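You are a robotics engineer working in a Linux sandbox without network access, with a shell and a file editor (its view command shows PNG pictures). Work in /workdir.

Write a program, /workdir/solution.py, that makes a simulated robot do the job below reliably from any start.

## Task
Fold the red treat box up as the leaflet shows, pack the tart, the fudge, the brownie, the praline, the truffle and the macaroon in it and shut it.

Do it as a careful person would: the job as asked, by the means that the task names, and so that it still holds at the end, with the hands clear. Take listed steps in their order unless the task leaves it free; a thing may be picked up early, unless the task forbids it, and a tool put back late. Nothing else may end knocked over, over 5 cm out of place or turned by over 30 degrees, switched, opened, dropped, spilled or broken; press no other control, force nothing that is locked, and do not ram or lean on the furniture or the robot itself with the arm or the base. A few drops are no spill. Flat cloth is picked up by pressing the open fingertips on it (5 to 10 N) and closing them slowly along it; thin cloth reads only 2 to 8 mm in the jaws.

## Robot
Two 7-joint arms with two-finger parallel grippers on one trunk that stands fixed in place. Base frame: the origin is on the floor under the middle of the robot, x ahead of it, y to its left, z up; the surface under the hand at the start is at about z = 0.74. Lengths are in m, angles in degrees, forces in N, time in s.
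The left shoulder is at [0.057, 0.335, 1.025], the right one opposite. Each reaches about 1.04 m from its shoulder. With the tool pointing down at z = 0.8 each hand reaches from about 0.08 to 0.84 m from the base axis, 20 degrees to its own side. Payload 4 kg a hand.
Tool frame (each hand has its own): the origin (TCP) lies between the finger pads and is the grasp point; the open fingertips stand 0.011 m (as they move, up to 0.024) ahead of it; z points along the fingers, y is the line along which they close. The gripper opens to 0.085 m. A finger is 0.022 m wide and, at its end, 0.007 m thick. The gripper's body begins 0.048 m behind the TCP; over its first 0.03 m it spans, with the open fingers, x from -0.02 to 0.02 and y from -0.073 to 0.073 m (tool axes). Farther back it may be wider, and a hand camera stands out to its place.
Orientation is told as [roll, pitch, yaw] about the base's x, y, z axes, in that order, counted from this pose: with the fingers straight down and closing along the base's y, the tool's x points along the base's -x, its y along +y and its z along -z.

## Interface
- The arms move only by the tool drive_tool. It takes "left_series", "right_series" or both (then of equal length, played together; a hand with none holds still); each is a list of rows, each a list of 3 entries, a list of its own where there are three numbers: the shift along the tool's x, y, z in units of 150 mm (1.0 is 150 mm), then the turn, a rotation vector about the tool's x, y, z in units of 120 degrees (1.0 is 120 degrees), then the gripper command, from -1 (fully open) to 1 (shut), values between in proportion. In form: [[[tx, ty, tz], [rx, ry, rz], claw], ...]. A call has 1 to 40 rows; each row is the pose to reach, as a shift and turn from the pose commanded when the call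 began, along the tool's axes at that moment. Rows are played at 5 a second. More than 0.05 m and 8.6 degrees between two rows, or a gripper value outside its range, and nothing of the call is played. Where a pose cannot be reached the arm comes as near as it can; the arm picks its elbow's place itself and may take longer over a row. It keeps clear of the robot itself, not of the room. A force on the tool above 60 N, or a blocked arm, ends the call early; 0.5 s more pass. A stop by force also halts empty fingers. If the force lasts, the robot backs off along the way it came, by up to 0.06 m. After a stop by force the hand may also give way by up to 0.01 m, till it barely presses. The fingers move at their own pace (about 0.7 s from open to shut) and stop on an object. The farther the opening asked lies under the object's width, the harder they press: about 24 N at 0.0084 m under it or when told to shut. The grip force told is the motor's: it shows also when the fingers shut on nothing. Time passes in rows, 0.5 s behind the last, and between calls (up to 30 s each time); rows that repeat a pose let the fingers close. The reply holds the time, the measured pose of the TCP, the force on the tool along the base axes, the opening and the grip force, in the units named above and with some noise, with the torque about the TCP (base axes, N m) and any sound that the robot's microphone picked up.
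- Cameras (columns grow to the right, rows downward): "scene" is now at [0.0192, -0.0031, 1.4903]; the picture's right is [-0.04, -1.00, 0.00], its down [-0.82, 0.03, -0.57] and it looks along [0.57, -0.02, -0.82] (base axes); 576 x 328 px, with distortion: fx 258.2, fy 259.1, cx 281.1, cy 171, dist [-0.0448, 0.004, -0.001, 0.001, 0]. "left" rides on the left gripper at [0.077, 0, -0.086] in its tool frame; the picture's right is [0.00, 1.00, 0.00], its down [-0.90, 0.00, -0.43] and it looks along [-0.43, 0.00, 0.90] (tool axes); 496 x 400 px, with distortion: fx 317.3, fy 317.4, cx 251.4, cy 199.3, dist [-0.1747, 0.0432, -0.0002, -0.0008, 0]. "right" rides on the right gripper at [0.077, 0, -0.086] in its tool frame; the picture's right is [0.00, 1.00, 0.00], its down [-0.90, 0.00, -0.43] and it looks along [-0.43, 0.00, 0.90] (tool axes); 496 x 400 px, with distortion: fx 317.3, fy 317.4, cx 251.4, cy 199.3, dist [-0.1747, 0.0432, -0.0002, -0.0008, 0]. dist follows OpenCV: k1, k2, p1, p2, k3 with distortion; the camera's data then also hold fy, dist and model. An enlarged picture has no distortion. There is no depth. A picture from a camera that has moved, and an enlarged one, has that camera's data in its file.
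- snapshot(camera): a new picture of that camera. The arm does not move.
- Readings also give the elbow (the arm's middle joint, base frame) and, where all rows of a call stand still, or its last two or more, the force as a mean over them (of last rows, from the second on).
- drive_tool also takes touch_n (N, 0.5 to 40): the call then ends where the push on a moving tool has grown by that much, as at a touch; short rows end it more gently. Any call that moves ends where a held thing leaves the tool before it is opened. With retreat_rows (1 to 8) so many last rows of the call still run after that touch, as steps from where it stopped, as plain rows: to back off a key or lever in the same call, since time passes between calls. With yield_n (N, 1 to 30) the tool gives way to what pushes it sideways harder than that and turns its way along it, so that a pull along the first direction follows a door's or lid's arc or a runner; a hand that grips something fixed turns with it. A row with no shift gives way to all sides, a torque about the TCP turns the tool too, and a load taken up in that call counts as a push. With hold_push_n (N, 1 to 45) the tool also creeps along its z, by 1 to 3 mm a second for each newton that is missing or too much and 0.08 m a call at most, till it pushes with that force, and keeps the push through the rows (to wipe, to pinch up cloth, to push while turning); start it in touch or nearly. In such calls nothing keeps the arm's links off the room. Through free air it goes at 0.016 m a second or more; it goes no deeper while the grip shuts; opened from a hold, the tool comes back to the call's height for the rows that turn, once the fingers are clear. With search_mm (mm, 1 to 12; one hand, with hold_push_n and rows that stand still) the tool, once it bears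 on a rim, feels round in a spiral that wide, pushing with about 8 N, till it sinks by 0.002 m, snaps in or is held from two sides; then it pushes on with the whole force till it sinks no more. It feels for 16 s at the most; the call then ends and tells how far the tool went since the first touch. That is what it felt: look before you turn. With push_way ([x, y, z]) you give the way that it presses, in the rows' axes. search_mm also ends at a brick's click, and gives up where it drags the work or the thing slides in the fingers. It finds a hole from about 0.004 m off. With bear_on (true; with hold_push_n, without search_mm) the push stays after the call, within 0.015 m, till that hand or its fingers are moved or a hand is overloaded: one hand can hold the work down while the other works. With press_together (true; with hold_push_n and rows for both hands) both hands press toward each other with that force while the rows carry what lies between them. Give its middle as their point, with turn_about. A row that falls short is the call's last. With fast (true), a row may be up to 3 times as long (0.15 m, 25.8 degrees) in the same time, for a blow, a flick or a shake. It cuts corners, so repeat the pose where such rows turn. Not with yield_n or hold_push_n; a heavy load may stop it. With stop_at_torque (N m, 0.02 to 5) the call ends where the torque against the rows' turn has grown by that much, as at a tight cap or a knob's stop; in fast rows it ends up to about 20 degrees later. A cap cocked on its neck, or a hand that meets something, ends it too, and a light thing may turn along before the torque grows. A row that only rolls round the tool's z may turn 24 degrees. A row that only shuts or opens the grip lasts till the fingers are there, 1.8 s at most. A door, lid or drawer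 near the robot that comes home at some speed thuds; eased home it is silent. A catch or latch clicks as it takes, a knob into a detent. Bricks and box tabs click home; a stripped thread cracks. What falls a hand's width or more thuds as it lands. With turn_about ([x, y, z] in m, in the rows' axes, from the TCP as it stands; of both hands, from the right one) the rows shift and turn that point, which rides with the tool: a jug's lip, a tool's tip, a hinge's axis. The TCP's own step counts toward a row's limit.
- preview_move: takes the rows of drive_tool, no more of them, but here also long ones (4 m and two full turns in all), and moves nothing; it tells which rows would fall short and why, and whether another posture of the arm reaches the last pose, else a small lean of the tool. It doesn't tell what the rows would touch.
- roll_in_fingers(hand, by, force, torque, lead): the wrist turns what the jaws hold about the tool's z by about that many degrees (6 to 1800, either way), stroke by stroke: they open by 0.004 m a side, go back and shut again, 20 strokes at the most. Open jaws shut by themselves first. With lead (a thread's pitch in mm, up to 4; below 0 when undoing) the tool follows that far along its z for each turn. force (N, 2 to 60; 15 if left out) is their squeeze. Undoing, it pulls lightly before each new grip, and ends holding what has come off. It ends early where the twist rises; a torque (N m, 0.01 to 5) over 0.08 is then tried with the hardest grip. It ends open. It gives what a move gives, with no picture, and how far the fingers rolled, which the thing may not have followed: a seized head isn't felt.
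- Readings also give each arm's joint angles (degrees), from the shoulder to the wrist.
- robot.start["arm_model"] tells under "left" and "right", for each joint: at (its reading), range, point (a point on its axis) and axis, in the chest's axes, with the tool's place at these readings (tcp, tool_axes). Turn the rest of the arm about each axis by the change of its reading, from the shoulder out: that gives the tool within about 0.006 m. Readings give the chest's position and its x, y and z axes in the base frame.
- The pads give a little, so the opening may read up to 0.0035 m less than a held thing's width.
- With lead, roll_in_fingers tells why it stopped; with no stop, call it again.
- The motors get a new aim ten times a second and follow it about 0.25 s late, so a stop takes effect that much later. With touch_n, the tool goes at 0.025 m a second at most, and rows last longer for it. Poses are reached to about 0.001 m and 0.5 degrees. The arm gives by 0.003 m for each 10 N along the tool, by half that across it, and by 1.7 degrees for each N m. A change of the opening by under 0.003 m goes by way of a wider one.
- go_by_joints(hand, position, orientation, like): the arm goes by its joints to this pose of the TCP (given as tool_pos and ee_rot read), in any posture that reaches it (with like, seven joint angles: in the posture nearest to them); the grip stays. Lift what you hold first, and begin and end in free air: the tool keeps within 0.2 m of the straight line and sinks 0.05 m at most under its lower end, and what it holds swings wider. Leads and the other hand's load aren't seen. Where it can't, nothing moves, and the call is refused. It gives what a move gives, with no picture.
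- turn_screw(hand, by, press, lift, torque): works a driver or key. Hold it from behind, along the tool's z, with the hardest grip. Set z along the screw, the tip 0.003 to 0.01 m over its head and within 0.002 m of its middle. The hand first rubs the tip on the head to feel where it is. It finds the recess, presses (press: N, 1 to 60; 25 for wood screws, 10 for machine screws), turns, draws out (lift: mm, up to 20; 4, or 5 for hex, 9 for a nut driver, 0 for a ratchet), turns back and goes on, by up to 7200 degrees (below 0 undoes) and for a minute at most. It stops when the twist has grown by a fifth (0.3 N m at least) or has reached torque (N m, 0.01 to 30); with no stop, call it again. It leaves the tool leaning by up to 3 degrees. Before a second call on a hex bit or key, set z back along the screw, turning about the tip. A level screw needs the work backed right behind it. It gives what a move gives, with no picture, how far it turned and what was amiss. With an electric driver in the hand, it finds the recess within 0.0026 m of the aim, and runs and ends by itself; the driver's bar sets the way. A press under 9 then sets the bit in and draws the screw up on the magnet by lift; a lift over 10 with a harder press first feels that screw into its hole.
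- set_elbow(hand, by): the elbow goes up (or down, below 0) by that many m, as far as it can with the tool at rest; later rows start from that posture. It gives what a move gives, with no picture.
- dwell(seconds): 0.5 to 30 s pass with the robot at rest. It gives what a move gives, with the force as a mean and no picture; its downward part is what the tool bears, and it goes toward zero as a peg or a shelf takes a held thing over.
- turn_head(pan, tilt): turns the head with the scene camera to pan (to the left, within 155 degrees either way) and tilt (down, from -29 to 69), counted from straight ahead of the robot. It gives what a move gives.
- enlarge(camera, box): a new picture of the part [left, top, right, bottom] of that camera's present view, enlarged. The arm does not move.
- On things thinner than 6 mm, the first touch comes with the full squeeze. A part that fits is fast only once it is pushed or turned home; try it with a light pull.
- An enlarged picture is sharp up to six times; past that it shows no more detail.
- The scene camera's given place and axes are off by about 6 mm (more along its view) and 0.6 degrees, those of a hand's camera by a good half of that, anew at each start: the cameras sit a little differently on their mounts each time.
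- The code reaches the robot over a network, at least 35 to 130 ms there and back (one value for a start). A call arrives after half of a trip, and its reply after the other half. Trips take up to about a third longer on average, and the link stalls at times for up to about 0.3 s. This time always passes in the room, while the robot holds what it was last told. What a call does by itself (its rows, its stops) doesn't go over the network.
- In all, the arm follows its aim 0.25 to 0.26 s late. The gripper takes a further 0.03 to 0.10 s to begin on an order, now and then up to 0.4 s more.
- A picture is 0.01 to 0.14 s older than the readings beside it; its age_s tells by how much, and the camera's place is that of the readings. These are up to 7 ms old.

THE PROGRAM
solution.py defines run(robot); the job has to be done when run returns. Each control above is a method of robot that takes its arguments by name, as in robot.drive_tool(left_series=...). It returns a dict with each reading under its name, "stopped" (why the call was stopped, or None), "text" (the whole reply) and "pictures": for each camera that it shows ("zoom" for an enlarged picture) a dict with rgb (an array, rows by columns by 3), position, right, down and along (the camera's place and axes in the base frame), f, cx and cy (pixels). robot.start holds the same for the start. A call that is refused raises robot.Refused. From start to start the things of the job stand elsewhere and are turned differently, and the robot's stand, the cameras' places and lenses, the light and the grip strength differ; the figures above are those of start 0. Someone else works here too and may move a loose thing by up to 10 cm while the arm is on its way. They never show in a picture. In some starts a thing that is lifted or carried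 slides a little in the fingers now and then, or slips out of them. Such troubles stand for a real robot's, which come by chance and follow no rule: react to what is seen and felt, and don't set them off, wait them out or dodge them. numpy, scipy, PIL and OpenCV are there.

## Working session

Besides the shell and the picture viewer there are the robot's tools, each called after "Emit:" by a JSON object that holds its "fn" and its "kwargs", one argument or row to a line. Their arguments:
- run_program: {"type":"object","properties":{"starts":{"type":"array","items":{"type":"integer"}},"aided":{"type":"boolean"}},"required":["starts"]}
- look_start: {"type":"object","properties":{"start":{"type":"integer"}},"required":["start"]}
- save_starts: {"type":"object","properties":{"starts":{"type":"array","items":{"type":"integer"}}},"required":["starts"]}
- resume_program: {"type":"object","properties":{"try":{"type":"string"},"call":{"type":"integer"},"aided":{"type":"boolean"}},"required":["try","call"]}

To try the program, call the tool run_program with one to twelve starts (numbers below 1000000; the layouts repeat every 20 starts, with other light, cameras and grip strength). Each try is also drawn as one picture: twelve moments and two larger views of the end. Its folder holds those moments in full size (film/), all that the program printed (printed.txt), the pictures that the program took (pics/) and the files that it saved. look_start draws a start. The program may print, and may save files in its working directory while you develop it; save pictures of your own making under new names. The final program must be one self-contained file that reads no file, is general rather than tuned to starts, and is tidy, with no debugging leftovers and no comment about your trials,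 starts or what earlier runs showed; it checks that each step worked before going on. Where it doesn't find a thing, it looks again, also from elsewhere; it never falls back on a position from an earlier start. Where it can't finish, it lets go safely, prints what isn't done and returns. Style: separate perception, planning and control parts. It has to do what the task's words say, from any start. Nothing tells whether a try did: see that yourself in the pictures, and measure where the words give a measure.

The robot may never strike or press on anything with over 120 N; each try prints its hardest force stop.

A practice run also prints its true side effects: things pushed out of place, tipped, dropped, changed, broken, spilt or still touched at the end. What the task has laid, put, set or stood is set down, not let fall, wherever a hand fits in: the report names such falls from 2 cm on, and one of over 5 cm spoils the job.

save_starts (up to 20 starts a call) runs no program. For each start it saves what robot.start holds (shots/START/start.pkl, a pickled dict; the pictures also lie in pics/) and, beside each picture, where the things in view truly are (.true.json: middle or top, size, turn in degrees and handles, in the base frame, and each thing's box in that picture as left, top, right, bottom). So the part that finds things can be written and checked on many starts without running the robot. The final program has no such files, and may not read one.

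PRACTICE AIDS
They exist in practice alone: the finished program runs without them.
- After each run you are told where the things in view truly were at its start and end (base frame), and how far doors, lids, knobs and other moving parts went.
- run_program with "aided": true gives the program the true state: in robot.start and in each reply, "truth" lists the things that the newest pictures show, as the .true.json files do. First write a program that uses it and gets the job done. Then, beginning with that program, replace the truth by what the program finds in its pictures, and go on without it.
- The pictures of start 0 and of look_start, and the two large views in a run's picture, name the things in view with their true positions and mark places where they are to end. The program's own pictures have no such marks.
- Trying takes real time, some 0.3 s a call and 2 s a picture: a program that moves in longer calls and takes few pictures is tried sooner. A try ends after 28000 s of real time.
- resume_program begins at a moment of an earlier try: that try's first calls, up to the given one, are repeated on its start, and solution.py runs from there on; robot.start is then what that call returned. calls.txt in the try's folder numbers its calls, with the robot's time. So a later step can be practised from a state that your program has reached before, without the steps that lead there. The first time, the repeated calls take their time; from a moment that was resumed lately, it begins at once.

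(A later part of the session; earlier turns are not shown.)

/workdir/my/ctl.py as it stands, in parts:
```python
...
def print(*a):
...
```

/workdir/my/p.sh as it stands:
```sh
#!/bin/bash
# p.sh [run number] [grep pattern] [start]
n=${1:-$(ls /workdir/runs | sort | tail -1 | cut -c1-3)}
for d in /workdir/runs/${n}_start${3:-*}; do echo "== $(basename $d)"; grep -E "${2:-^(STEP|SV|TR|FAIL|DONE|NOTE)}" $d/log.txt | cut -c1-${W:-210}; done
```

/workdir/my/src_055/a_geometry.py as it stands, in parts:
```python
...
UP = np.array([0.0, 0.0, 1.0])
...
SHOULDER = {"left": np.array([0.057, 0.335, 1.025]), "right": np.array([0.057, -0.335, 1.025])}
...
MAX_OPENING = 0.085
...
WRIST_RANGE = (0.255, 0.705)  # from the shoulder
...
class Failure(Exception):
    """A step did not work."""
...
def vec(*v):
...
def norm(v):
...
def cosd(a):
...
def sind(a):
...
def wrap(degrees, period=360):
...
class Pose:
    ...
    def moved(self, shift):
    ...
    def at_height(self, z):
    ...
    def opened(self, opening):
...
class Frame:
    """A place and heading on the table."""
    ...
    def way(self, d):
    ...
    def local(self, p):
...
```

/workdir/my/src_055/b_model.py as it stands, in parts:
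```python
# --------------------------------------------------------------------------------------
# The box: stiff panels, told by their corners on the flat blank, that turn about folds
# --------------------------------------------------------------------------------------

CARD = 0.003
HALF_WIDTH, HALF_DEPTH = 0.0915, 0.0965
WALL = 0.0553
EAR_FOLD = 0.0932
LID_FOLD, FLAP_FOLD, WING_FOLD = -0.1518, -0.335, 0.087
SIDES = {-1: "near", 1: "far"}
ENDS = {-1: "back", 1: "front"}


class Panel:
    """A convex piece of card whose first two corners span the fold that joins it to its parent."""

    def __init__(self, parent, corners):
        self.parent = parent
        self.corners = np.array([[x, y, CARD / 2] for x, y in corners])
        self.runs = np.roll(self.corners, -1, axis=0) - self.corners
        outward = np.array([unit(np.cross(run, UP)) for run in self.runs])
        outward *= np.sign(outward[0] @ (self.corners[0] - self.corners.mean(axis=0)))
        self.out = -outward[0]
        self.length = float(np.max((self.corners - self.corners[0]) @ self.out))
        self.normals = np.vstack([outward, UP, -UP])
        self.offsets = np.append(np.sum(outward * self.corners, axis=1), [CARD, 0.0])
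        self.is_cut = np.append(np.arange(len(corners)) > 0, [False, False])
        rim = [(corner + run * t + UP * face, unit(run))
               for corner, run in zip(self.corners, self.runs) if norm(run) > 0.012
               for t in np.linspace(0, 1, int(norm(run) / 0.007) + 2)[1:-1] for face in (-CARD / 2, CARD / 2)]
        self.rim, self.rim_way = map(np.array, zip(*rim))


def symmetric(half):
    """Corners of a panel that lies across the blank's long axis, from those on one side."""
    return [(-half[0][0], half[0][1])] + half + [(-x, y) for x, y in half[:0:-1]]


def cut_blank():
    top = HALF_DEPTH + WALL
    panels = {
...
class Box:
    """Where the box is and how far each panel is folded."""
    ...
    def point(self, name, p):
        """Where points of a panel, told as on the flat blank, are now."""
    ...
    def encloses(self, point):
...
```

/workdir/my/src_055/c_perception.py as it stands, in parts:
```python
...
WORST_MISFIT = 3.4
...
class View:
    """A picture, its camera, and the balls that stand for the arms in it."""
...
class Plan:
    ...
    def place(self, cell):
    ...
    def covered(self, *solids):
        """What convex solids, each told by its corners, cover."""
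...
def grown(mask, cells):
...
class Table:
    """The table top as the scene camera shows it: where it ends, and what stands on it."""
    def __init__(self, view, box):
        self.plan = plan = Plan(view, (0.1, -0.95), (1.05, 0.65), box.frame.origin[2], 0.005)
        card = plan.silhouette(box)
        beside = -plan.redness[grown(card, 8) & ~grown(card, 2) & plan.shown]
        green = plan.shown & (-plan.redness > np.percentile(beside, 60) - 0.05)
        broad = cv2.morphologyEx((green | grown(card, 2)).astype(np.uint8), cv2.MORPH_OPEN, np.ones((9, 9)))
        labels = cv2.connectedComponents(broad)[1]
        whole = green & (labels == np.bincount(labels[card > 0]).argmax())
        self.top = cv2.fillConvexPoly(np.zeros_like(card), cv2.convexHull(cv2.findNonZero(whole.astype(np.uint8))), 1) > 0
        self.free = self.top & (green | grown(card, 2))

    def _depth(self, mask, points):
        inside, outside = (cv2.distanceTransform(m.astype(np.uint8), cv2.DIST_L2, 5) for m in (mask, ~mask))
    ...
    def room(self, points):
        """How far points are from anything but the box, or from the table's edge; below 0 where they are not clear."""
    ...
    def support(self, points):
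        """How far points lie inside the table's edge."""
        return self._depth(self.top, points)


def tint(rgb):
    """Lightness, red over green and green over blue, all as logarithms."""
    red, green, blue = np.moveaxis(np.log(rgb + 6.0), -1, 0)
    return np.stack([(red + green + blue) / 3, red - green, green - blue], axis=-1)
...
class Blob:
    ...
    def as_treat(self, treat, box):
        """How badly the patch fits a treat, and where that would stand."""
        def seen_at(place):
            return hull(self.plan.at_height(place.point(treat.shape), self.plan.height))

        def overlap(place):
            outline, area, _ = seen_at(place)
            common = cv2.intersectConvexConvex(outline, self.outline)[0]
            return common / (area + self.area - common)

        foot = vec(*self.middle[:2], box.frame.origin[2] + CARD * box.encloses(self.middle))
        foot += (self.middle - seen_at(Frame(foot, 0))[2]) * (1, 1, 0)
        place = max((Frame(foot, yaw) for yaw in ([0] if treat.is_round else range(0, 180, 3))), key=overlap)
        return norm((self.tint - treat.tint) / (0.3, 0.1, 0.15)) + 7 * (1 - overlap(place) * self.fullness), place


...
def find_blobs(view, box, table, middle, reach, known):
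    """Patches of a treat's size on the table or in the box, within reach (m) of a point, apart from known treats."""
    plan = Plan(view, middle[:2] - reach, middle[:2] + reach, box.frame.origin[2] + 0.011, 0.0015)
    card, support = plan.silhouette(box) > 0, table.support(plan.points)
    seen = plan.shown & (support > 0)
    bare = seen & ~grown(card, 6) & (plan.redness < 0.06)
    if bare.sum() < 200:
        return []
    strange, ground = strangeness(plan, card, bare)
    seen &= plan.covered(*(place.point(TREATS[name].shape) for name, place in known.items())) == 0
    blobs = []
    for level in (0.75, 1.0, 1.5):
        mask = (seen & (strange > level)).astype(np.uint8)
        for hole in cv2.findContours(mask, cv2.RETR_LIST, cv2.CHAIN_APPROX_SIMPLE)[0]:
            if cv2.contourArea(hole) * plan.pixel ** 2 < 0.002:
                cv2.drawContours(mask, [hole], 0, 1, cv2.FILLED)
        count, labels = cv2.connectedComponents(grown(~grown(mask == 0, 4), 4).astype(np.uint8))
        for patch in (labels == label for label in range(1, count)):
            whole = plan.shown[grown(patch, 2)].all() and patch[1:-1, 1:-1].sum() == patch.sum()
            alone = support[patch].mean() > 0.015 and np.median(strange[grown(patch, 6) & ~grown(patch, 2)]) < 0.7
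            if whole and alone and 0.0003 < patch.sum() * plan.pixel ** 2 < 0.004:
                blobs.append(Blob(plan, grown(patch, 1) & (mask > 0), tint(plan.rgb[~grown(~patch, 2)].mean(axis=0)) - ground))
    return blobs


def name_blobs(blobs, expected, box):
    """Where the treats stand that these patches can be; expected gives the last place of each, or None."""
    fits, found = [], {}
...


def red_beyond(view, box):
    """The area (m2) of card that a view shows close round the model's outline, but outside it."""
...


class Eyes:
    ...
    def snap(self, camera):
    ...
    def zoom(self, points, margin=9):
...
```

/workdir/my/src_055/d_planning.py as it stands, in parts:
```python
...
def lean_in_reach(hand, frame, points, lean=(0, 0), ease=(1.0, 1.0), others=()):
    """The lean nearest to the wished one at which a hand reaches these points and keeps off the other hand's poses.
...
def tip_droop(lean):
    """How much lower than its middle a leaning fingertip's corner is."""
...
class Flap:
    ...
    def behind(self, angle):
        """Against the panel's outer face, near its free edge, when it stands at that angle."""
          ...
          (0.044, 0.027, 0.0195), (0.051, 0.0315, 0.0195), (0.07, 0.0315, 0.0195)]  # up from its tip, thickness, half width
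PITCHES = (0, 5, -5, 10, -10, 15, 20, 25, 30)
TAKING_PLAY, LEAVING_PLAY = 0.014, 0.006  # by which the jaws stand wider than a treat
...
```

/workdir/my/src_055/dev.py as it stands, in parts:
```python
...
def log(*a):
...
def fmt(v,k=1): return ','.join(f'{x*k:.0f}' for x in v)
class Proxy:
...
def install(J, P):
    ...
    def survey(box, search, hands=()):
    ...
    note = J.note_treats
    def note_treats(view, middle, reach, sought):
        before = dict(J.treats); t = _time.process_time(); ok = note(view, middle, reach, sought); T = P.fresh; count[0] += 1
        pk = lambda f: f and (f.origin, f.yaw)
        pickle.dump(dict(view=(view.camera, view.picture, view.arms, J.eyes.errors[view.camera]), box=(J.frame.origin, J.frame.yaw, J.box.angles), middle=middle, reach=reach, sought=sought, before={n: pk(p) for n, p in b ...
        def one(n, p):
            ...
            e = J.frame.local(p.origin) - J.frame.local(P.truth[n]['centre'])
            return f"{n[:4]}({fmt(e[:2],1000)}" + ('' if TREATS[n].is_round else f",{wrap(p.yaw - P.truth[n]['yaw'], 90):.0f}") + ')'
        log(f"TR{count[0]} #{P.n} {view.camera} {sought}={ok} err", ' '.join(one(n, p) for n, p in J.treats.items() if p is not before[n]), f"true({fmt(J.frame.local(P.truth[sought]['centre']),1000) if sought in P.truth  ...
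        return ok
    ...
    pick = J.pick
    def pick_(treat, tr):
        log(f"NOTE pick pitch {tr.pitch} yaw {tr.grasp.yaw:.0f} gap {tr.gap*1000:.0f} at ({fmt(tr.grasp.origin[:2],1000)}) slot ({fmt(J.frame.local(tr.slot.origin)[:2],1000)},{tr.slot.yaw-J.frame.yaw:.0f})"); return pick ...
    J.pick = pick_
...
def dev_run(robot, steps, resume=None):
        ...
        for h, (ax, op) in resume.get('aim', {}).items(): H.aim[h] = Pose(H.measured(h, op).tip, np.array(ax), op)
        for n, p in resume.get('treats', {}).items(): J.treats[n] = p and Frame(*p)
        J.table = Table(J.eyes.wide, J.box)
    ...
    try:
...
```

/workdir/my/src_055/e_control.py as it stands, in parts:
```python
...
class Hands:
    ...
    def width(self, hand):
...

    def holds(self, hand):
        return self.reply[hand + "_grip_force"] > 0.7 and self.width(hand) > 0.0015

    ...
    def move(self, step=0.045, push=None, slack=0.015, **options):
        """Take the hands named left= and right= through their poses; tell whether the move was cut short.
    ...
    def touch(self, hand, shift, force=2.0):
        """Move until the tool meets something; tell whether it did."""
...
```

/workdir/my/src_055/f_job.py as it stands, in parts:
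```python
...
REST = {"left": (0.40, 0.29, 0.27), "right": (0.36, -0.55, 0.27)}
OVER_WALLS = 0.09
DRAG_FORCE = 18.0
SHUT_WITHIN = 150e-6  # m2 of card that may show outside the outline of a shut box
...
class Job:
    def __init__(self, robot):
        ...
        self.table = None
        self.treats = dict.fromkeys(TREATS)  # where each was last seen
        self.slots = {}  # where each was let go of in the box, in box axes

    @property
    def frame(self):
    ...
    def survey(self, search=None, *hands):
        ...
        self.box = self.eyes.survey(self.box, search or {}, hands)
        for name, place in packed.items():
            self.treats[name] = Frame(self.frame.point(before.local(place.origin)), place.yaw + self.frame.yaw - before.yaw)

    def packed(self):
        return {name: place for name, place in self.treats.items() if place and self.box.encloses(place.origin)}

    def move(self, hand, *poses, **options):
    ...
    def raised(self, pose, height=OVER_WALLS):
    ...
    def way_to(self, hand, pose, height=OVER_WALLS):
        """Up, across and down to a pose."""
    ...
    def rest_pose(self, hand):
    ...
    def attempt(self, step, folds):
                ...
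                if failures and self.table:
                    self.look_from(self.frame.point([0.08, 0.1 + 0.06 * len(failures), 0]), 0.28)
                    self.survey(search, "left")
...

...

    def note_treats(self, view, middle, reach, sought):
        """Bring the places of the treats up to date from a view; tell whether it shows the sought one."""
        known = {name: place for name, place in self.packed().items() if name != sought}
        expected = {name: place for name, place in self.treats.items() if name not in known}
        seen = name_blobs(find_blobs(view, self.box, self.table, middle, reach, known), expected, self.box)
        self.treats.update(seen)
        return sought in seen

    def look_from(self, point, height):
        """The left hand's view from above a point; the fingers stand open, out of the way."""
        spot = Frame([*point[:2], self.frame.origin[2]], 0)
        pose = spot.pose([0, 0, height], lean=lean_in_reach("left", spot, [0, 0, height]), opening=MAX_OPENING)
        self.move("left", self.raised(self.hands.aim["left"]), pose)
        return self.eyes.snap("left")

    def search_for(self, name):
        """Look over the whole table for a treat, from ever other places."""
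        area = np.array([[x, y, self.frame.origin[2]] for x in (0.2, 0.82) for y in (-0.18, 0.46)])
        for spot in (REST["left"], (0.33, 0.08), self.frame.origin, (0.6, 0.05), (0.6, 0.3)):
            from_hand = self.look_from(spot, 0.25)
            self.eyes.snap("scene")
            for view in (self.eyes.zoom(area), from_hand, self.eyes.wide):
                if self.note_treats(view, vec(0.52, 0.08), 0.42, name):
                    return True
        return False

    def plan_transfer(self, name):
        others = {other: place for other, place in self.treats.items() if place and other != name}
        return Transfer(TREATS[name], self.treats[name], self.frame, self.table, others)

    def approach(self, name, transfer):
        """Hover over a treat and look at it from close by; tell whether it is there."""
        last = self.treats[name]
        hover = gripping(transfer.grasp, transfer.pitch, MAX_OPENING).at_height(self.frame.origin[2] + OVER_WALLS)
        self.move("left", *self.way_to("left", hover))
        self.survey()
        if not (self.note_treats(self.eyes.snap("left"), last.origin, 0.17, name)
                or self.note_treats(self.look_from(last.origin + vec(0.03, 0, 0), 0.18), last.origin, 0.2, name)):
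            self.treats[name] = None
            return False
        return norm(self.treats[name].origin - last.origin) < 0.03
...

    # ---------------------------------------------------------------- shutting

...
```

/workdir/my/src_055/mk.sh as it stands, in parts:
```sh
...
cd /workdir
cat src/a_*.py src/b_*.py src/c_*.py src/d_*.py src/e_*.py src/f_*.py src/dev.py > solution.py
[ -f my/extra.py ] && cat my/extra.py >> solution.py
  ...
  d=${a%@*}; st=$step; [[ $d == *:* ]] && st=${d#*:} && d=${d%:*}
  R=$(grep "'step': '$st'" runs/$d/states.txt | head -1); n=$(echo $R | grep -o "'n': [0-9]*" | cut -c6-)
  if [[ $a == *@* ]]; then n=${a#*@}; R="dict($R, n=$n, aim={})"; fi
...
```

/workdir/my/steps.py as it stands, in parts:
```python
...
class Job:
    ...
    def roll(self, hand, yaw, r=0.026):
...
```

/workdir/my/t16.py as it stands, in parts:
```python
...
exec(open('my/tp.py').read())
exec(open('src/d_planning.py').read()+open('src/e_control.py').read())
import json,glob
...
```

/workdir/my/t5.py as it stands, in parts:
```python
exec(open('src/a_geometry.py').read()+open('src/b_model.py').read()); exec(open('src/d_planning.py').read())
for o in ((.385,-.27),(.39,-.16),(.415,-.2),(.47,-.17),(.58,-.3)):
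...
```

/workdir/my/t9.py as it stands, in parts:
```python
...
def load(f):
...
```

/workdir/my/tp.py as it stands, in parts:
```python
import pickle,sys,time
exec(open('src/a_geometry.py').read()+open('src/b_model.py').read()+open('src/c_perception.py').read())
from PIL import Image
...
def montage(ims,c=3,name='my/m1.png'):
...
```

```bash
cd /workdir; python3 - <<'EOF'
import re
def sub(path, old, new, count=1):
    s = open(path).read()
    assert s.count(old) >= 1, (path, old[:60])
    open(path, 'w').write(s.replace(old, new, count))

# ---------------- model
s = open('src/b_model.py').read()
i = s.index('# --------------------------------------------------------------------------------------\n# The treats')
s = s[:i] + '''# --------------------------------------------------------------------------------------
# The treats
# --------------------------------------------------------------------------------------


class Treat:
    """A kind of treat, lying one way up.

    size: length, width, height; slot: its place in the box; profile, of a round one: shares of its height, each with
    the share of its width there; grip: the opening that holds it gently; tint: its colour beside the table's.
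    """

    def __init__(self, size, slot, profile=None, grip=None, tint=None):
        self.size, self.slot, self.profile, self.grip, self.tint = vec(*size), vec(*slot[:2], CARD), profile, grip, tint
        self.width, self.height = size[1:]
        self.is_round, self.is_upright = profile is not None, tint is not None
        around = np.arange(0, 360, 22.5) if self.is_round else np.arange(45, 360, 90)
        ring = np.stack([cosd(around), sind(around), 0 * around], axis=1)
        self.outline = (ring if self.is_round else np.sign(ring)) * self.size / 2
        self.shape = np.vstack([self.outline * wide + UP * self.height * high for high, wide in profile or ((0, 1), (1, 1))])

    def tumbled(self):
        """The treat as a fall may leave it, upside down or on edge; neither its colour nor its grip is known then."""
        flipped = self.profile and [(1 - high, wide) for high, wide in self.profile]
        return [Treat(self.size, self.slot, flipped), Treat(self.size[[0, 2, 1]], self.slot)]

    def grips(self, span):
        """The openings to try, one after another, on the treat where it is so wide."""
        if self.is_upright:
            return self.grip - np.arange(3) * 0.0015
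        return np.arange(span + 0.008, self.size.min() - 0.007, -0.002)


class Piece(Frame):
    """A treat where it lies: the origin is under its middle, x runs along its length."""

    def __init__(self, treat, origin, yaw):
        super().__init__(origin, yaw)
        self.treat, self.corners = treat, self.point(treat.shape)

    def carried(self, before, after):
        """The piece once what it lies on has gone from one frame to another."""
        return Piece(self.treat, after.point(before.local(self.origin)), self.yaw + after.yaw - before.yaw)

    def distance(self, points):
        x, y, z = np.moveaxis(np.abs(self.local(points)), -1, 0)
        half = self.treat.size / 2
        level = np.hypot(x, y) - half[0] if self.treat.is_round else np.maximum(x - half[0], y - half[1])
        return np.maximum(level, z - self.treat.height)


TREATS = {
    "tart": Treat((0.048, 0.047, 0.018), (-0.053, 0.024), ((0, 0.75), (0.9, 1)), 0.0425, (-0.55, 0.5, 0.25)),
    "fudge": Treat((0.048, 0.034, 0.018), (-0.053, -0.035), None, 0.0305, (0.33, 0.17, 0.1)),
    "brownie": Treat((0.042, 0.042, 0.018), (0.0, 0.027), None, 0.038, (-0.7, 0.32, -0.01)),
    "praline": Treat((0.048, 0.047, 0.017), (0.053, 0.024), ((0, 0.85), (0.5, 1), (0.85, 0.85)), 0.0435, (-0.05, 0.385, 0.255)),
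    "truffle": Treat((0.033, 0.032, 0.026), (0.053, -0.035), ((0, 0.7), (0.55, 1), (0.8, 0.75), (1, 0.2)), 0.029, (-0.75, 0.38, 0.03)),
    "macaroon": Treat((0.041, 0.040, 0.025), (0.0, -0.034), ((0, 0.8), (0.25, 1), (0.7, 1), (1, 0.55)), 0.037, (0.2, 0.26, 0.15))}


'''
open('src/b_model.py', 'w').write(s)

# ---------------- perception
p = 'src/c_perception.py'
sub(p, '''        self.free = self.top & (green | grown(card, 2))
''', '''        self.free = self.top & (green | grown(card, 2))
        self.leaflet = grown(~grown(~(self.top & plan.shown & ~self.free), 7), 7)
''')
sub(p, '''        return self._depth(self.top, points)
''', '''        return self._depth(self.top, points)

    def off_leaflet(self, points):
        """How far points are in front of the leaflet, which leans back."""
        return np.minimum(self._depth(~self.leaflet, points), 0.2) + 0.45 * (points[..., 2] - self.plan.height)
''')
sub(p, '''        """How badly the patch fits a treat, and where that would stand."""''', '''        """How badly the patch fits a treat, and the piece that it would be."""''')
sub(p, '''        return norm((self.tint - treat.tint) / (0.3, 0.1, 0.15)) + 7 * (1 - overlap(place) * self.fullness), place
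''', '''        colour = norm((self.tint - treat.tint) / (0.3, 0.1, 0.15)) if treat.is_upright else 1.6 + max(0.15 - self.tint[1], 0) / 0.04
        return colour + 7 * (1 - overlap(place) * self.fullness), Piece(treat, place.origin, place.yaw)
''')
sub(p, '''apart from known treats."""''', '''apart from known pieces."""''')
sub(p, '''plan.covered(*(place.point(TREATS[name].shape) for name, place in known.items())) == 0''', '''plan.covered(*(piece.corners for piece in known)) == 0''')
s = open(p).read()
i, j = s.index('def name_blobs'), s.index('def red_beyond')
s = s[:i] + '''def name_blobs(blobs, expected, fallen, box):
    """The treats that these patches can be; expected gives each as it was last seen, or None. Fallen ones may lie any way up."""
    fits, found = [], {}
    for name, last in expected.items():
        for treat in [TREATS[name]] + (TREATS[name].tumbled() if name in fallen else []):
            for misfit, piece in (blob.as_treat(treat, box) for blob in blobs):
                fits.append((misfit - 1.5 * (last is not None and norm(last.origin - piece.origin) < 0.025), name, piece))
    for misfit, name, piece in sorted(fits, key=lambda fit: fit[0]):
        if misfit < WORST_MISFIT and name not in found and all(norm(piece.origin - taken.origin) > 0.025 for taken in found.values()):
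            found[name] = piece
    return found


''' + s[j:]
open(p, 'w').write(s)

# ---------------- planning
p = 'src/d_planning.py'
s = open(p).read()
i = s.index('PITCHES = ')
s = s[:i] + '''HAND_CAMERA = [(0.108, 0.097, -0.025), (0.108, 0.097, 0.025)]  # its lowest corners: up from the fingertips, x, y
PITCHES = (0, 5, -5, 10, -10, 15, 20, 25, 30)
TAKING_PLAY, LEAVING_PLAY = 0.014, 0.006  # by which the jaws stand wider than a treat
CARRY_LOW, CARRY_HIGH = 0.04, 0.076
OVER_WALLS, OVER_LID = 0.09, 0.22
BESIDE_LID = 0.17


def passing_height(frame, start, end):
    """How high the fingertips have to pass from one point to another while the lid stands open."""
    x, y, _ = frame.local(np.linspace(start, end, 20)).T
    return OVER_LID if np.any((np.abs(x) < BESIDE_LID + 0.03) & (y < -0.1)) else OVER_WALLS


def clearance(points, frame, others):
    """How far points are from the walls of the open box, from its lid and from other pieces."""
    x, y, z = np.moveaxis(frame.local(points), -1, 0)
    walls = np.abs(np.maximum(np.abs(x) - HALF_WIDTH, np.abs(y + 0.002) - 0.092)) - CARD
    lid = np.max([np.abs(x) - HALF_WIDTH, y + 0.115, -0.33 - y, z + 0.75 * y + 0.012], axis=0)
    return np.min([np.maximum(walls, z - WALL - CARD), lid] + [piece.distance(points) for piece in others], axis=0)


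def gripping(place, pitch, opening):
    """The jaws round a treat, closing along y of its place, the wrist leaning back by the pitch."""
    return place.pose([0, 0, 0.003 + tip_droop((pitch, 0))], lean=(-pitch, 0), opening=opening)


def hand_fit(hand, origins, yaw, pitch, opening):
    """For a hand gripping at each of these places: points on its outside, and a cost for being out of reach."""
    pose = gripping(Frame(np.zeros(3), yaw), pitch, opening)
    outside = [pose.behind(up, x * half, side * (opening / 2 + thick))
               for up, thick, half in FINGER for x in (-1, 0, 1) for side in (-1, 1)]
    outside += [pose.behind(*corner) for corner in HAND_CAMERA]
    spans = np.linalg.norm(origins[:, None] + pose.wrist + np.outer([0, CARRY_HIGH], UP) - SHOULDER[hand], axis=-1)
    misses = np.abs(spans - np.clip(spans, *WRIST_RANGE)).max(axis=1)
    return origins[:, None] + outside, (misses / 0.004) ** 2


class Transfer:
    """How a hand takes a piece and where it puts it. It keeps its pitch, so that the treat stays level."""

    def __init__(self, hand, pitch, name, piece, frame, table, others):
        self.hand, self.pitch, self.name, self.treat = hand, pitch, name, piece.treat
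        taking, self.grasp, self.span, self.gap = min(self._grasps(piece, frame, table, others), key=lambda grasp: grasp[0])
        putting, self.slot = self.find_slot(frame, others)
        self.cost = taking + putting + abs(pitch) / 8

    def _grasps(self, piece, frame, table, others):
        """The ways to take the piece: cost, place, the piece's width between the jaws, and the hand's clearance."""
        treat = piece.treat
        for yaw in np.arange(-120, 111, 10) if treat.is_round else wrap(piece.yaw + np.arange(0, 360, 90)):
            span = treat.size[int(abs(wrap(yaw - piece.yaw, 180)) < 45)]
            if -120 <= yaw <= 110 and (span - treat.width < 0.004 or not treat.is_upright):
                for aside in (0.0, -0.004, 0.004):
                    grasp = Frame(Frame(piece.origin, yaw).point([aside, 0, 0]), yaw)
                    outside, cost = hand_fit(self.hand, grasp.origin[None], yaw, self.pitch, span + TAKING_PLAY)
                    gap = clearance(outside, frame, others).min()
                    crowding = max(0.0, 0.012 - gap, 0.015 - table.off_leaflet(outside).min())
                    camera_out = max(0.0, -table.support(grasp.point([[0.1, 0, 0]]))[0])
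                    cost += (crowding / 0.003) ** 2 + (yaw / 70) ** 2 + min(camera_out / 0.02, 2) + abs(aside) / 0.0005
                    yield cost[0], grasp, span, gap

    def find_slot(self, frame, others):
        """The cost and the place of the best room in the box, as near to the treat's own slot as can be."""
        treat = TREATS[self.name]
        shifts = np.stack(np.meshgrid(*[np.arange(-0.12, 0.121, 0.004)] * 2, [0.0]), axis=-1).reshape(-1, 3)
        shifts = shifts[np.abs(treat.slot + shifts)[:, :2].max(axis=1) < 0.081 - treat.size[0] / 2]
        body = np.vstack([treat.outline, (treat.outline + np.roll(treat.outline, 1, axis=0)) / 2, np.zeros(3)])
        origins, options = frame.point(treat.slot + shifts), []
        for turned in (0, -90, 90):
            yaw = frame.yaw + turned
            outside, cost = hand_fit(self.hand, origins, yaw, self.pitch, self.span + LEAVING_PLAY)
            gap = clearance(np.hstack([outside, origins[:, None] + Frame(UP * 0.001, yaw).point(body)]), frame, others).min(axis=1)
            cost += (np.maximum(0.002 - gap, 0) / 0.001) ** 2 + np.linalg.norm(shifts, axis=1) / 0.004 + abs(turned) / 20
            options.append((cost.min(), Piece(self.treat, origins[cost.argmin()], yaw)))
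        return min(options, key=lambda option: option[0])

    def carrying(self, frame, start, opening):
        """The way from a place to over the slot: round the lid, low over the table, higher over the walls."""
        x, y, _ = frame.local(start.origin)
        round_lid = [frame.point([np.copysign(max(abs(x), BESIDE_LID), x), at, 0]) for at in (y, -0.03) if y < -0.1]
        corners = [start.origin, *round_lid, self.slot.origin]
        spots = np.vstack([np.linspace(a, b, 2 + int(norm(b - a) / 0.025)) for a, b in zip(corners, corners[1:])])
        heights = np.interp(np.abs(frame.local(spots)[:, :2]).max(axis=1) - HALF_DEPTH, [0.075, 0.11], [CARRY_HIGH, CARRY_LOW])
        spots[:, 2] = frame.origin[2] + heights - 0.003
        return [gripping(Frame(spot, yaw), self.pitch, opening)
                for spot, yaw in zip(spots, np.linspace(start.yaw, self.slot.yaw, len(spots)))]


def plan_transfer(name, piece, frame, table, others):
    """The best transfer with the left hand, or with the right one where that is much better."""
    def best(hand):
        return min((Transfer(hand, pitch, name, piece, frame, table, others) for pitch in PITCHES), key=lambda way: way.cost)

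    left = best("left")
    right = best("right") if left.cost > 20 else left
    return right if right.cost < left.cost - 20 else left


def lies_clear(piece, frame):
    """Whether a piece lies in the box and out of the way of the lid's wings and flap."""
    x, y, _ = frame.local(piece.corners).T
    return np.abs(x).max() < 0.085 and y.min() > -0.095 and y.max() < 0.082


'''
open(p, 'w').write(s)
EOF
tail -c 300 my/src_055/d_planning.py | cat -A | tail -5; head -c 200 src/e_control.py | cat -A | head -3; tail -c 100 my/src_055/b_model.py | cat -A
```

```text
$
def lies_clear(treat, place, frame):$
    """Whether a treat lies in the box and out of the way of the lid's wings and flap."""$
    x, y, _ = frame.local(place.point(treat.outline)).T$
    return np.abs(x).max() < 0.085 and y.min() > -0.095 and y.max() < 0.082$
$
# ======================================================================================$
# Control$
0.2, 0.26, 0.15), (0.0, -0.034),$
                      ((0, 0.8), (0.25, 1), (0.7, 1), (1, 0.55)))}$
```

```bash
cd /workdir; python3 - <<'EOF'
def sub(path, old, new, count=1):
    s = open(path).read()
    assert s.count(old) >= 1, (path, old[:60])
    open(path, 'w').write(s.replace(old, new, count))
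p = 'src/d_planning.py'
s = open(p).read()
i, j = s.index('def plan_transfer'), s.index('def lies_clear')
s = s[:i] + s[j:]
open(p, 'w').write(s)

p = 'src/f_job.py'
sub(p, 'OVER_WALLS = 0.09\n', '')
sub(p, '''        self.treats = dict.fromkeys(TREATS)  # where each was last seen
        self.slots = {}  # where each was let go of in the box, in box axes
''', '''        self.treats = dict.fromkeys(TREATS)  # each as it was last seen
        self.let_in = {}  # each as it left the hand within the box
        self.fallen = set()  # those that may lie any way up
''')
sub(p, '''        for name, place in packed.items():
            self.treats[name] = Frame(self.frame.point(before.local(place.origin)), place.yaw + self.frame.yaw - before.yaw)

    def packed(self):
        return {name: place for name, place in self.treats.items() if place and self.box.encloses(place.origin)}
''', '''        self.treats.update({name: piece.carried(before, self.frame) for name, piece in packed.items()})

    def packed(self):
        return {name: piece for name, piece in self.treats.items() if piece and self.box.encloses(piece.origin)}
''')
sub(p, '''self.look_from(self.frame.point([0.08, 0.1 + 0.06 * len(failures), 0]), 0.28)''', '''self.look_from("left", self.frame.point([0.08, 0.1 + 0.06 * len(failures), 0]), 0.28)''')
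s = open(p).read()
i, j = s.index('    def note_treats'), s.index('    # ---------------------------------------------------------------- shutting')
s = s[:i] + '''    def note_treats(self, view, middle, reach, sought):
        """Bring the treats up to date from a view; tell whether it shows the sought one."""
        known = {name: piece for name, piece in self.packed().items() if name != sought}
        expected = {name: piece for name, piece in self.treats.items() if name not in known}
        seen = name_blobs(find_blobs(view, self.box, self.table, middle, reach, known.values()), expected, self.fallen, self.box)
        self.treats.update(seen)
        return sought in seen

    def travel(self, hand, pose):
        self.move(hand, *self.way_to(hand, pose, passing_height(self.frame, self.hands.aim[hand].tip, pose.tip)))

    def look_from(self, hand, point, height):
        """A hand's view from above a point; the fingers stand open, out of the way."""
        spot = Frame([*point[:2], self.frame.origin[2]], 0)
        self.travel(hand, spot.pose([0, 0, height], lean=lean_in_reach(hand, spot, [0, 0, height]), opening=MAX_OPENING))
        return self.eyes.snap(hand)

    def search_for(self, name):
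        """Look over both halves of the table for a treat, from ever other places."""
        for hand, spot in (("left", REST["left"]), ("left", (0.33, 0.08)), ("left", self.frame.origin), ("left", (0.6, 0.05)),
                           ("left", (0.6, 0.3)), ("right", (0.62, -0.3)), ("right", (0.45, -0.55))):
            from_hand = self.look_from(hand, spot, 0.25)
            if hand == "right":
                self.travel(hand, self.rest_pose(hand))
            self.eyes.snap("scene")
            for middle in (vec(0.54, 0.15, self.frame.origin[2]), vec(0.54, -0.45, self.frame.origin[2])):
                from_head = self.eyes.zoom(middle + [(x, y, 0) for x in (-0.32, 0.32) for y in (-0.33, 0.33)])
                if any(self.note_treats(view, middle, 0.4, name) for view in (from_head, from_hand)):
                    return True
        self.fallen.add(name)
        return False

    def plan_transfer(self, hand, name):
        others = [piece for other, piece in self.treats.items() if piece and other != name]
        return min((Transfer(hand, pitch, name, self.treats[name], self.frame, self.table, others) for pitch in PITCHES),
                   key=lambda transfer: transfer.cost)

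    def is_settled(self, transfer):
        """Whether a treat lies in the box as it should, or where the jaws cannot get round it."""
        piece = self.packed().get(transfer.name)
        if piece and lies_clear(piece, self.frame):
            return norm(transfer.slot.origin - piece.origin) < 0.012 or transfer.gap < 0.001 or len(self.packed()) == len(TREATS)
        return bool(piece) and transfer.gap < -0.002

    def approach(self, transfer):
        """Hover over a treat and look at it from close by; tell whether it is there."""
        hand, name, last = transfer.hand, transfer.name, self.treats[transfer.name].origin
        self.travel(hand, gripping(transfer.grasp, transfer.pitch, MAX_OPENING).at_height(self.frame.origin[2] + OVER_WALLS))
        self.survey()
        if not (self.note_treats(self.eyes.snap(hand), last, 0.17, name)
                or self.note_treats(self.look_from(hand, last + vec(0.03, 0, 0), 0.18), last, 0.2, name)):
            self.treats[name] = None
            return False
        return norm(self.treats[name].origin - last) < 0.03

    def pick(self, transfer):
        """Close the jaws on a treat just until they feel it; tell whether they hold it."""
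        hands, hand, treat = self.hands, transfer.hand, transfer.treat
        around = gripping(transfer.grasp, transfer.pitch, transfer.span + TAKING_PLAY)
        self.move(hand, self.raised(around), around.moved(UP * 0.07))
        hands.touch(hand, around.tip - hands.aim[hand].tip)
        if norm(hands.aim[hand].tip - around.tip) < 0.004:
            for opening in treat.grips(transfer.span):
                self.move(hand, *[around.opened(opening)] * 4)
                if hands.holds(hand, 0.9):
                    break
            if hands.holds(hand) and (hands.width(hand) < transfer.span + 0.005 or not treat.is_upright):
                return True
            self.move(hand, around, around)
        self.move(hand, self.raised(hands.aim[hand]))
        return False

    def set_down(self, transfer, place, highest=0.012):
        """Lower the held treat till it meets something; tell whether that is no higher over the place, or it is gone."""
        hands, hand = self.hands, transfer.hand
        down = gripping(place, transfer.pitch, hands.aim[hand].opening)
        hands.touch(hand, down.tip - UP * 0.004 - hands.aim[hand].tip)
        return hands.aim[hand].tip[2] < down.tip[2] + highest or not hands.holds(hand)

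    def carry_in(self, transfer):
        """Bring the held treat down in the box, unless it slips away; where something is in the way, seek other room."""
        hand, start, taken = transfer.hand, transfer.grasp, []
        for highest in (0.012, 0.012, 0.012, 0.048 - transfer.treat.height):
            if self.move(hand, *transfer.carrying(self.frame, start, self.hands.aim[hand].opening)):
                return
            before = self.frame
            self.survey()
            if norm(self.frame.origin - before.origin) < 0.005:
                if self.set_down(transfer, transfer.slot, highest):
                    return
                taken.append(transfer.slot)
            self.move(hand, self.raised(self.hands.aim[hand]))
            start, (_, transfer.slot) = transfer.slot, transfer.find_slot(self.frame, [*self.packed().values(), *taken])
        raise Failure("there is no room in the box")

    def put(self, transfer):
        """Set the held treat down in the box or, failing that, back where it was."""
        hands, hand, name = self.hands, transfer.hand, transfer.name
        self.treats[name] = None
        try:
            self.carry_in(transfer)
        except Failure:
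            self.travel(hand, self.raised(gripping(transfer.grasp, transfer.pitch, hands.aim[hand].opening)))
            self.set_down(transfer, transfer.grasp)
            raise
        pose = hands.aim[hand]
        self.let_in[name] = Piece(transfer.treat, [*pose.tip[:2], transfer.slot.origin[2]], transfer.slot.yaw)
        if hands.holds(hand):
            self.treats[name] = self.let_in[name]
        else:
            self.fallen.add(name)
        self.move(hand, *[pose.opened(max(transfer.span, hands.width(hand)) + LEAVING_PLAY)] * 3)

    def check_in_box(self, view, name):
        if not self.note_treats(view, self.frame.origin, 0.17, name):
            self.treats[name] = None

    def fetch(self, transfer):
        """One try at bringing a treat to its slot."""
        if self.approach(transfer):
            transfer = self.plan_transfer(transfer.hand, transfer.name)
            if not self.is_settled(transfer) and self.pick(transfer):
                self.put(transfer)
                self.check_in_box(self.look_from(transfer.hand, self.frame.origin, 0.135), transfer.name)

    def pack_treat(self, name):
        for _ in range(8):
            if not self.treats[name] and not self.search_for(name):
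                if name in self.let_in and self.box.encloses(self.let_in[name].origin):
                    print("The %s left the hand within the box, but is not made out there or anywhere else." % name)
                    self.treats[name] = self.let_in[name]
                return
            transfer = self.plan_transfer("left", name)
            if self.is_settled(transfer):
                return
            other = self.plan_transfer("right", name) if transfer.cost > 30 else transfer
            if other.cost < transfer.cost - 20:
                self.travel("left", self.rest_pose("left"))
                self.fetch(other)
                self.travel("right", self.rest_pose("right"))
            else:
                self.fetch(transfer)

    def pack(self):
        for name in TREATS:
            self.pack_treat(name)
        self.survey()
        view = self.look_from("left", self.frame.origin, 0.135)
        for name in self.packed():
            self.check_in_box(view, name)
        for name in TREATS:
            if name not in self.packed():
                self.pack_treat(name)
        if len(self.packed()) < len(TREATS):
            raise Failure("not in the box: " + ", ".join(name for name in TREATS if name not in self.packed()))
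        self.move("left", self.hands.aim["left"].opened(0.0))

''' + s[j:]
open(p, 'w').write(s)
sub('src/e_control.py', '''    def holds(self, hand):
        return self.reply[hand + "_grip_force"] > 0.7 and''', '''    def holds(self, hand, force=0.6):
        return self.reply[hand + "_grip_force"] > force and''')

# dev
p = 'src/dev.py'
sub(p, '''before={n: pk(p) for n, p in before.items()}''', '''fallen=set(J.fallen), before={n: pk(p) for n, p in before.items()}''')
sub(p, '''f"{n[:4]}({fmt(e[:2],1000)}" +''', '''f"{n[:4]}{'' if p.treat.is_upright else '^' if p.treat.height == TREATS[n].height else '|'}({fmt(e[:2],1000)}" +''')
sub(p, '''if sought in P.truth else ''}) cpu''', '''if sought in P.truth else ''}) tilt {P.truth.get(sought, {}).get('tilt', 0)} cpu''')
sub(p, '''    def pick_(treat, tr):
        log(f"NOTE pick pitch''', '''    def pick_(tr):
        log(f"NOTE pick {tr.name} {tr.hand} cost {tr.cost:.0f} span {tr.span*1000:.0f} pitch''')
sub(p, 'return pick(treat, tr)', 'return pick(tr)')
sub(p, '''J.treats[n] = p and Frame(*p)''', '''J.treats[n] = p and Piece(TREATS[n], *p)''')
EOF
grep -n "grip_force" runs/055_start20/log.txt | head -2; cat > my/t17.py <<'EOF'
# leaflet masks on the saved first views
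import glob; __name__='x'
exec(open('my/tp.py').read())
ims=[]
for d in sorted(glob.glob('runs/055_start*'))+sorted(glob.glob('runs/050_start*')):
    fs=sorted(glob.glob(d+'/sv*.pkl'))
    if not fs: continue
    s=pickle.load(open(fs[0],'rb'))
    v=View('scene',s['wide'][0],s['views'][0][2],s['wide'][1]); box=Box(Frame(*s['new'][:2]),s['new'][2])
    t=Table(v,box); im=t.plan.rgb.astype(np.uint8).copy()
    for m,c in ((t.top,(0,255,255)),(t.leaflet,(255,0,255))):
        cv2.drawContours(im,cv2.findContours(m.astype(np.uint8),cv2.RETR_LIST,cv2.CHAIN_APPROX_NONE)[0],-1,c,1)
    ims.append(np.ascontiguousarray(im[::-1,::-1]))
montage(ims[:20],4)
EOF
python3 my/t17.py
```

```text
(no output)
```

View /workdir/my/m1.png

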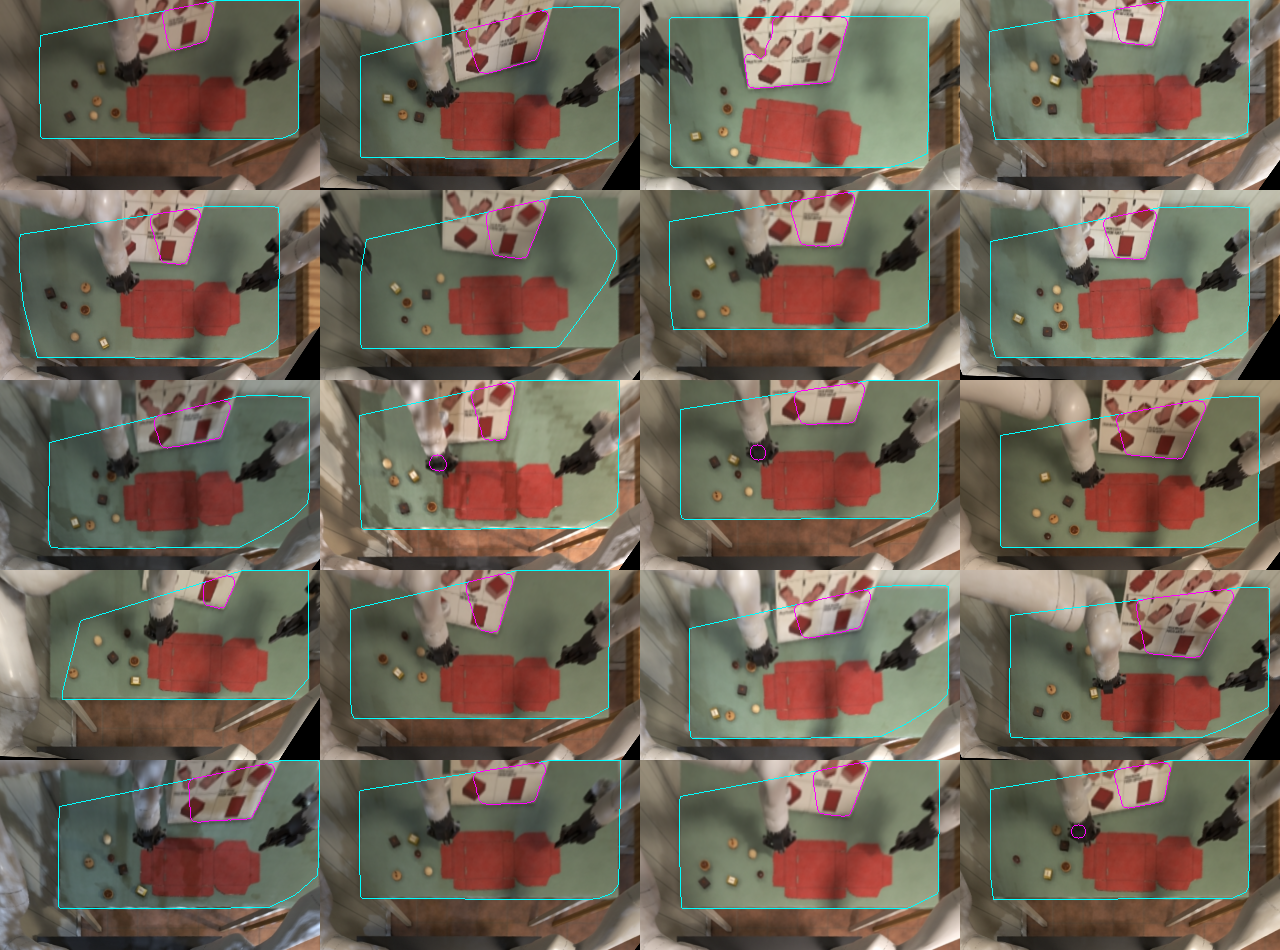

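```bash
cd /workdir; cat > my/t18.py <<'EOF'
import glob,zlib,base64,json; __name__='x'
exec(open('my/tp.py').read())
ims=[]; data=[]
for d in sorted(glob.glob('runs/055_start*'))+sorted(glob.glob('runs/050_start*'))+sorted(glob.glob('runs/047_start*')):
    L=[eval(l) for l in open(d+'/states.txt')]
    if len(L)<2 or 'table' not in L[1]: continue
    st=L[1]; top,free=pickle.loads(zlib.decompress(base64.b64decode(st['table'])))
    f=sorted(glob.glob(d+'/pics/*_scene.png'))
    f=[x for x in f if not x.split('/')[-1].startswith('000')][0]
    pic=json.load(open(f[:-4]+'.json')); pic['rgb']=np.array(Image.open(f).convert('RGB'))
    v=View('scene',pic,[],np.array(st['errors']['scene'])); box=Box(Frame(*st['frame']))
    t=Table(v,box); im=t.plan.rgb.astype(np.uint8).copy()
    for m,c in ((top,(0,255,255)),(t.top,(255,255,0)),(t.leaflet,(255,0,255))):
        cv2.drawContours(im,cv2.findContours(m.astype(np.uint8),cv2.RETR_LIST,cv2.CHAIN_APPROX_NONE)[0],-1,c,1)
    im=np.ascontiguousarray(im[::-1,::-1]); cv2.putText(im,d[5:],(2,186),0,.4,(255,255,255)); ims.append(im)
montage(ims[:24],4)
EOF
ls runs/055_start20/pics | head -5; python3 my/t18.py; my/p.sh 055 . 27 | sed -n '/STEP slide_blank/,/STEP fold_sides/p' | cut -c1-200
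```

```text
000_left.json
000_left.png
000_right.json
000_right.png
000_scene.json
STEP slide_blank #14 t25 at 392,-72,740 -7.5 J 33,29,-9,98,5,53,-44 8,33,-5,130,9,17,-20
  drag #15 t28 L(-1,180,5)F(-0,-0,0) R(-0,-281,5)F(-0,0,1) |  box(0,-1,-1)
  press #16 t30 L(-1,180,4)F(-0,2,20) R(-0,-281,3)F(2,0,24) |  box(0,-1,-1)
  press #17 t31 L(-1,180,4)F(-0,1,20) R(-0,-280,3)F(-0,-2,14) |  box(0,-1,-1)
  press #18 t32 L(-1,180,4)F(-1,1,21) R(-0,-281,3)F(1,1,21) |  box(0,-1,-1)
  drag #19 t33 L(-2,171,5)F(-0,-0,2) R(-1,-290,4)F(-1,-1,2) |  box(0,-10,-1) stops so far: 1, the hardest at 60 N stopped in row 3 (right hand): the force on the tool passed its limit at 60 N (the rea
FAIL try Failure('stopped in row 3 (right hand): the force on the tool passed its limit at 60 N (the readings are from after the  drag:1256 <- slide_blank:1239 J 24,36,-8,124,3,8,-33 -36,34,-22,140,4,
  withdraw #20 t35 L(-6,177,267)F(0,-1,-0) R(-1,-290,4)F(-1,1,2) |  box(0,-10,-1) stops so far: 1, the hardest at 60 N
  withdraw #21 t37 L(-40,360,271)F(-0,0,0) R(-1,-290,4)F(-1,-0,2) |  box(0,-10,-1) stops so far: 1, the hardest at 60 N
  withdraw #22 t39 L(-39,360,271)F(0,-1,-0) R(-7,-297,269)F(1,0,1) |  box(0,-10,-1) stops so far: 1, the hardest at 60 N
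  withdraw #23 t41 L(-39,360,271)F(-0,-0,0) R(31,-478,271)F(1,1,1) |  box(0,-10,-1) stops so far: 1, the hardest at 60 N
  look_from #24 t43 L(79,162,282)F(0,0,0)w84.8g0 R(31,-478,271)F(0,0,-0) |  box(0,-10,-1) stops so far: 1, the hardest at 60 N
SV1 #27 moved(1,-9,-0.1) err(-0,-1,-0.4)  ag 0.89/397 pics 2 cpu 0.3
  drag #28 t47 L(1,178,5)F(0,-1,0) R(0,-280,4)F(1,-0,1) |  box(-0,-1,-0) stops so far: 1, the hardest at 60 N
  press #29 t48 L(1,178,4)F(2,-1,20) R(0,-280,3)F(0,3,24) |  box(-0,-1,-0) stops so far: 1, the hardest at 60 N
  press #30 t50 L(1,178,4)F(1,0,20) R(0,-280,3)F(-2,-3,18) |  box(-0,-1,-0) stops so far: 1, the hardest at 60 N
  drag #31 t52 L(-6,72,4)F(2,11,22) R(68,-384,4)F(-2,3,12) |  box(15,-90,7) stops so far: 1, the hardest at 60 N
  press #32 t54 L(-5,71,6)F(1,1,-0) R(71,-385,6)F(-0,0,-0) |  box(16,-92,8) stops so far: 1, the hardest at 60 N
  drag #33 t55 L(-7,71,122)F(-0,-0,-0) R(72,-384,119)F(0,-1,-0) |  box(16,-92,8) stops so far: 1, the hardest at 60 N
STEP fold_sides #35 t55 at 394,-174,740 -0.1 J 41,25,-4,109,0,33,-45 -63,27,-40,115,7,41,21
```

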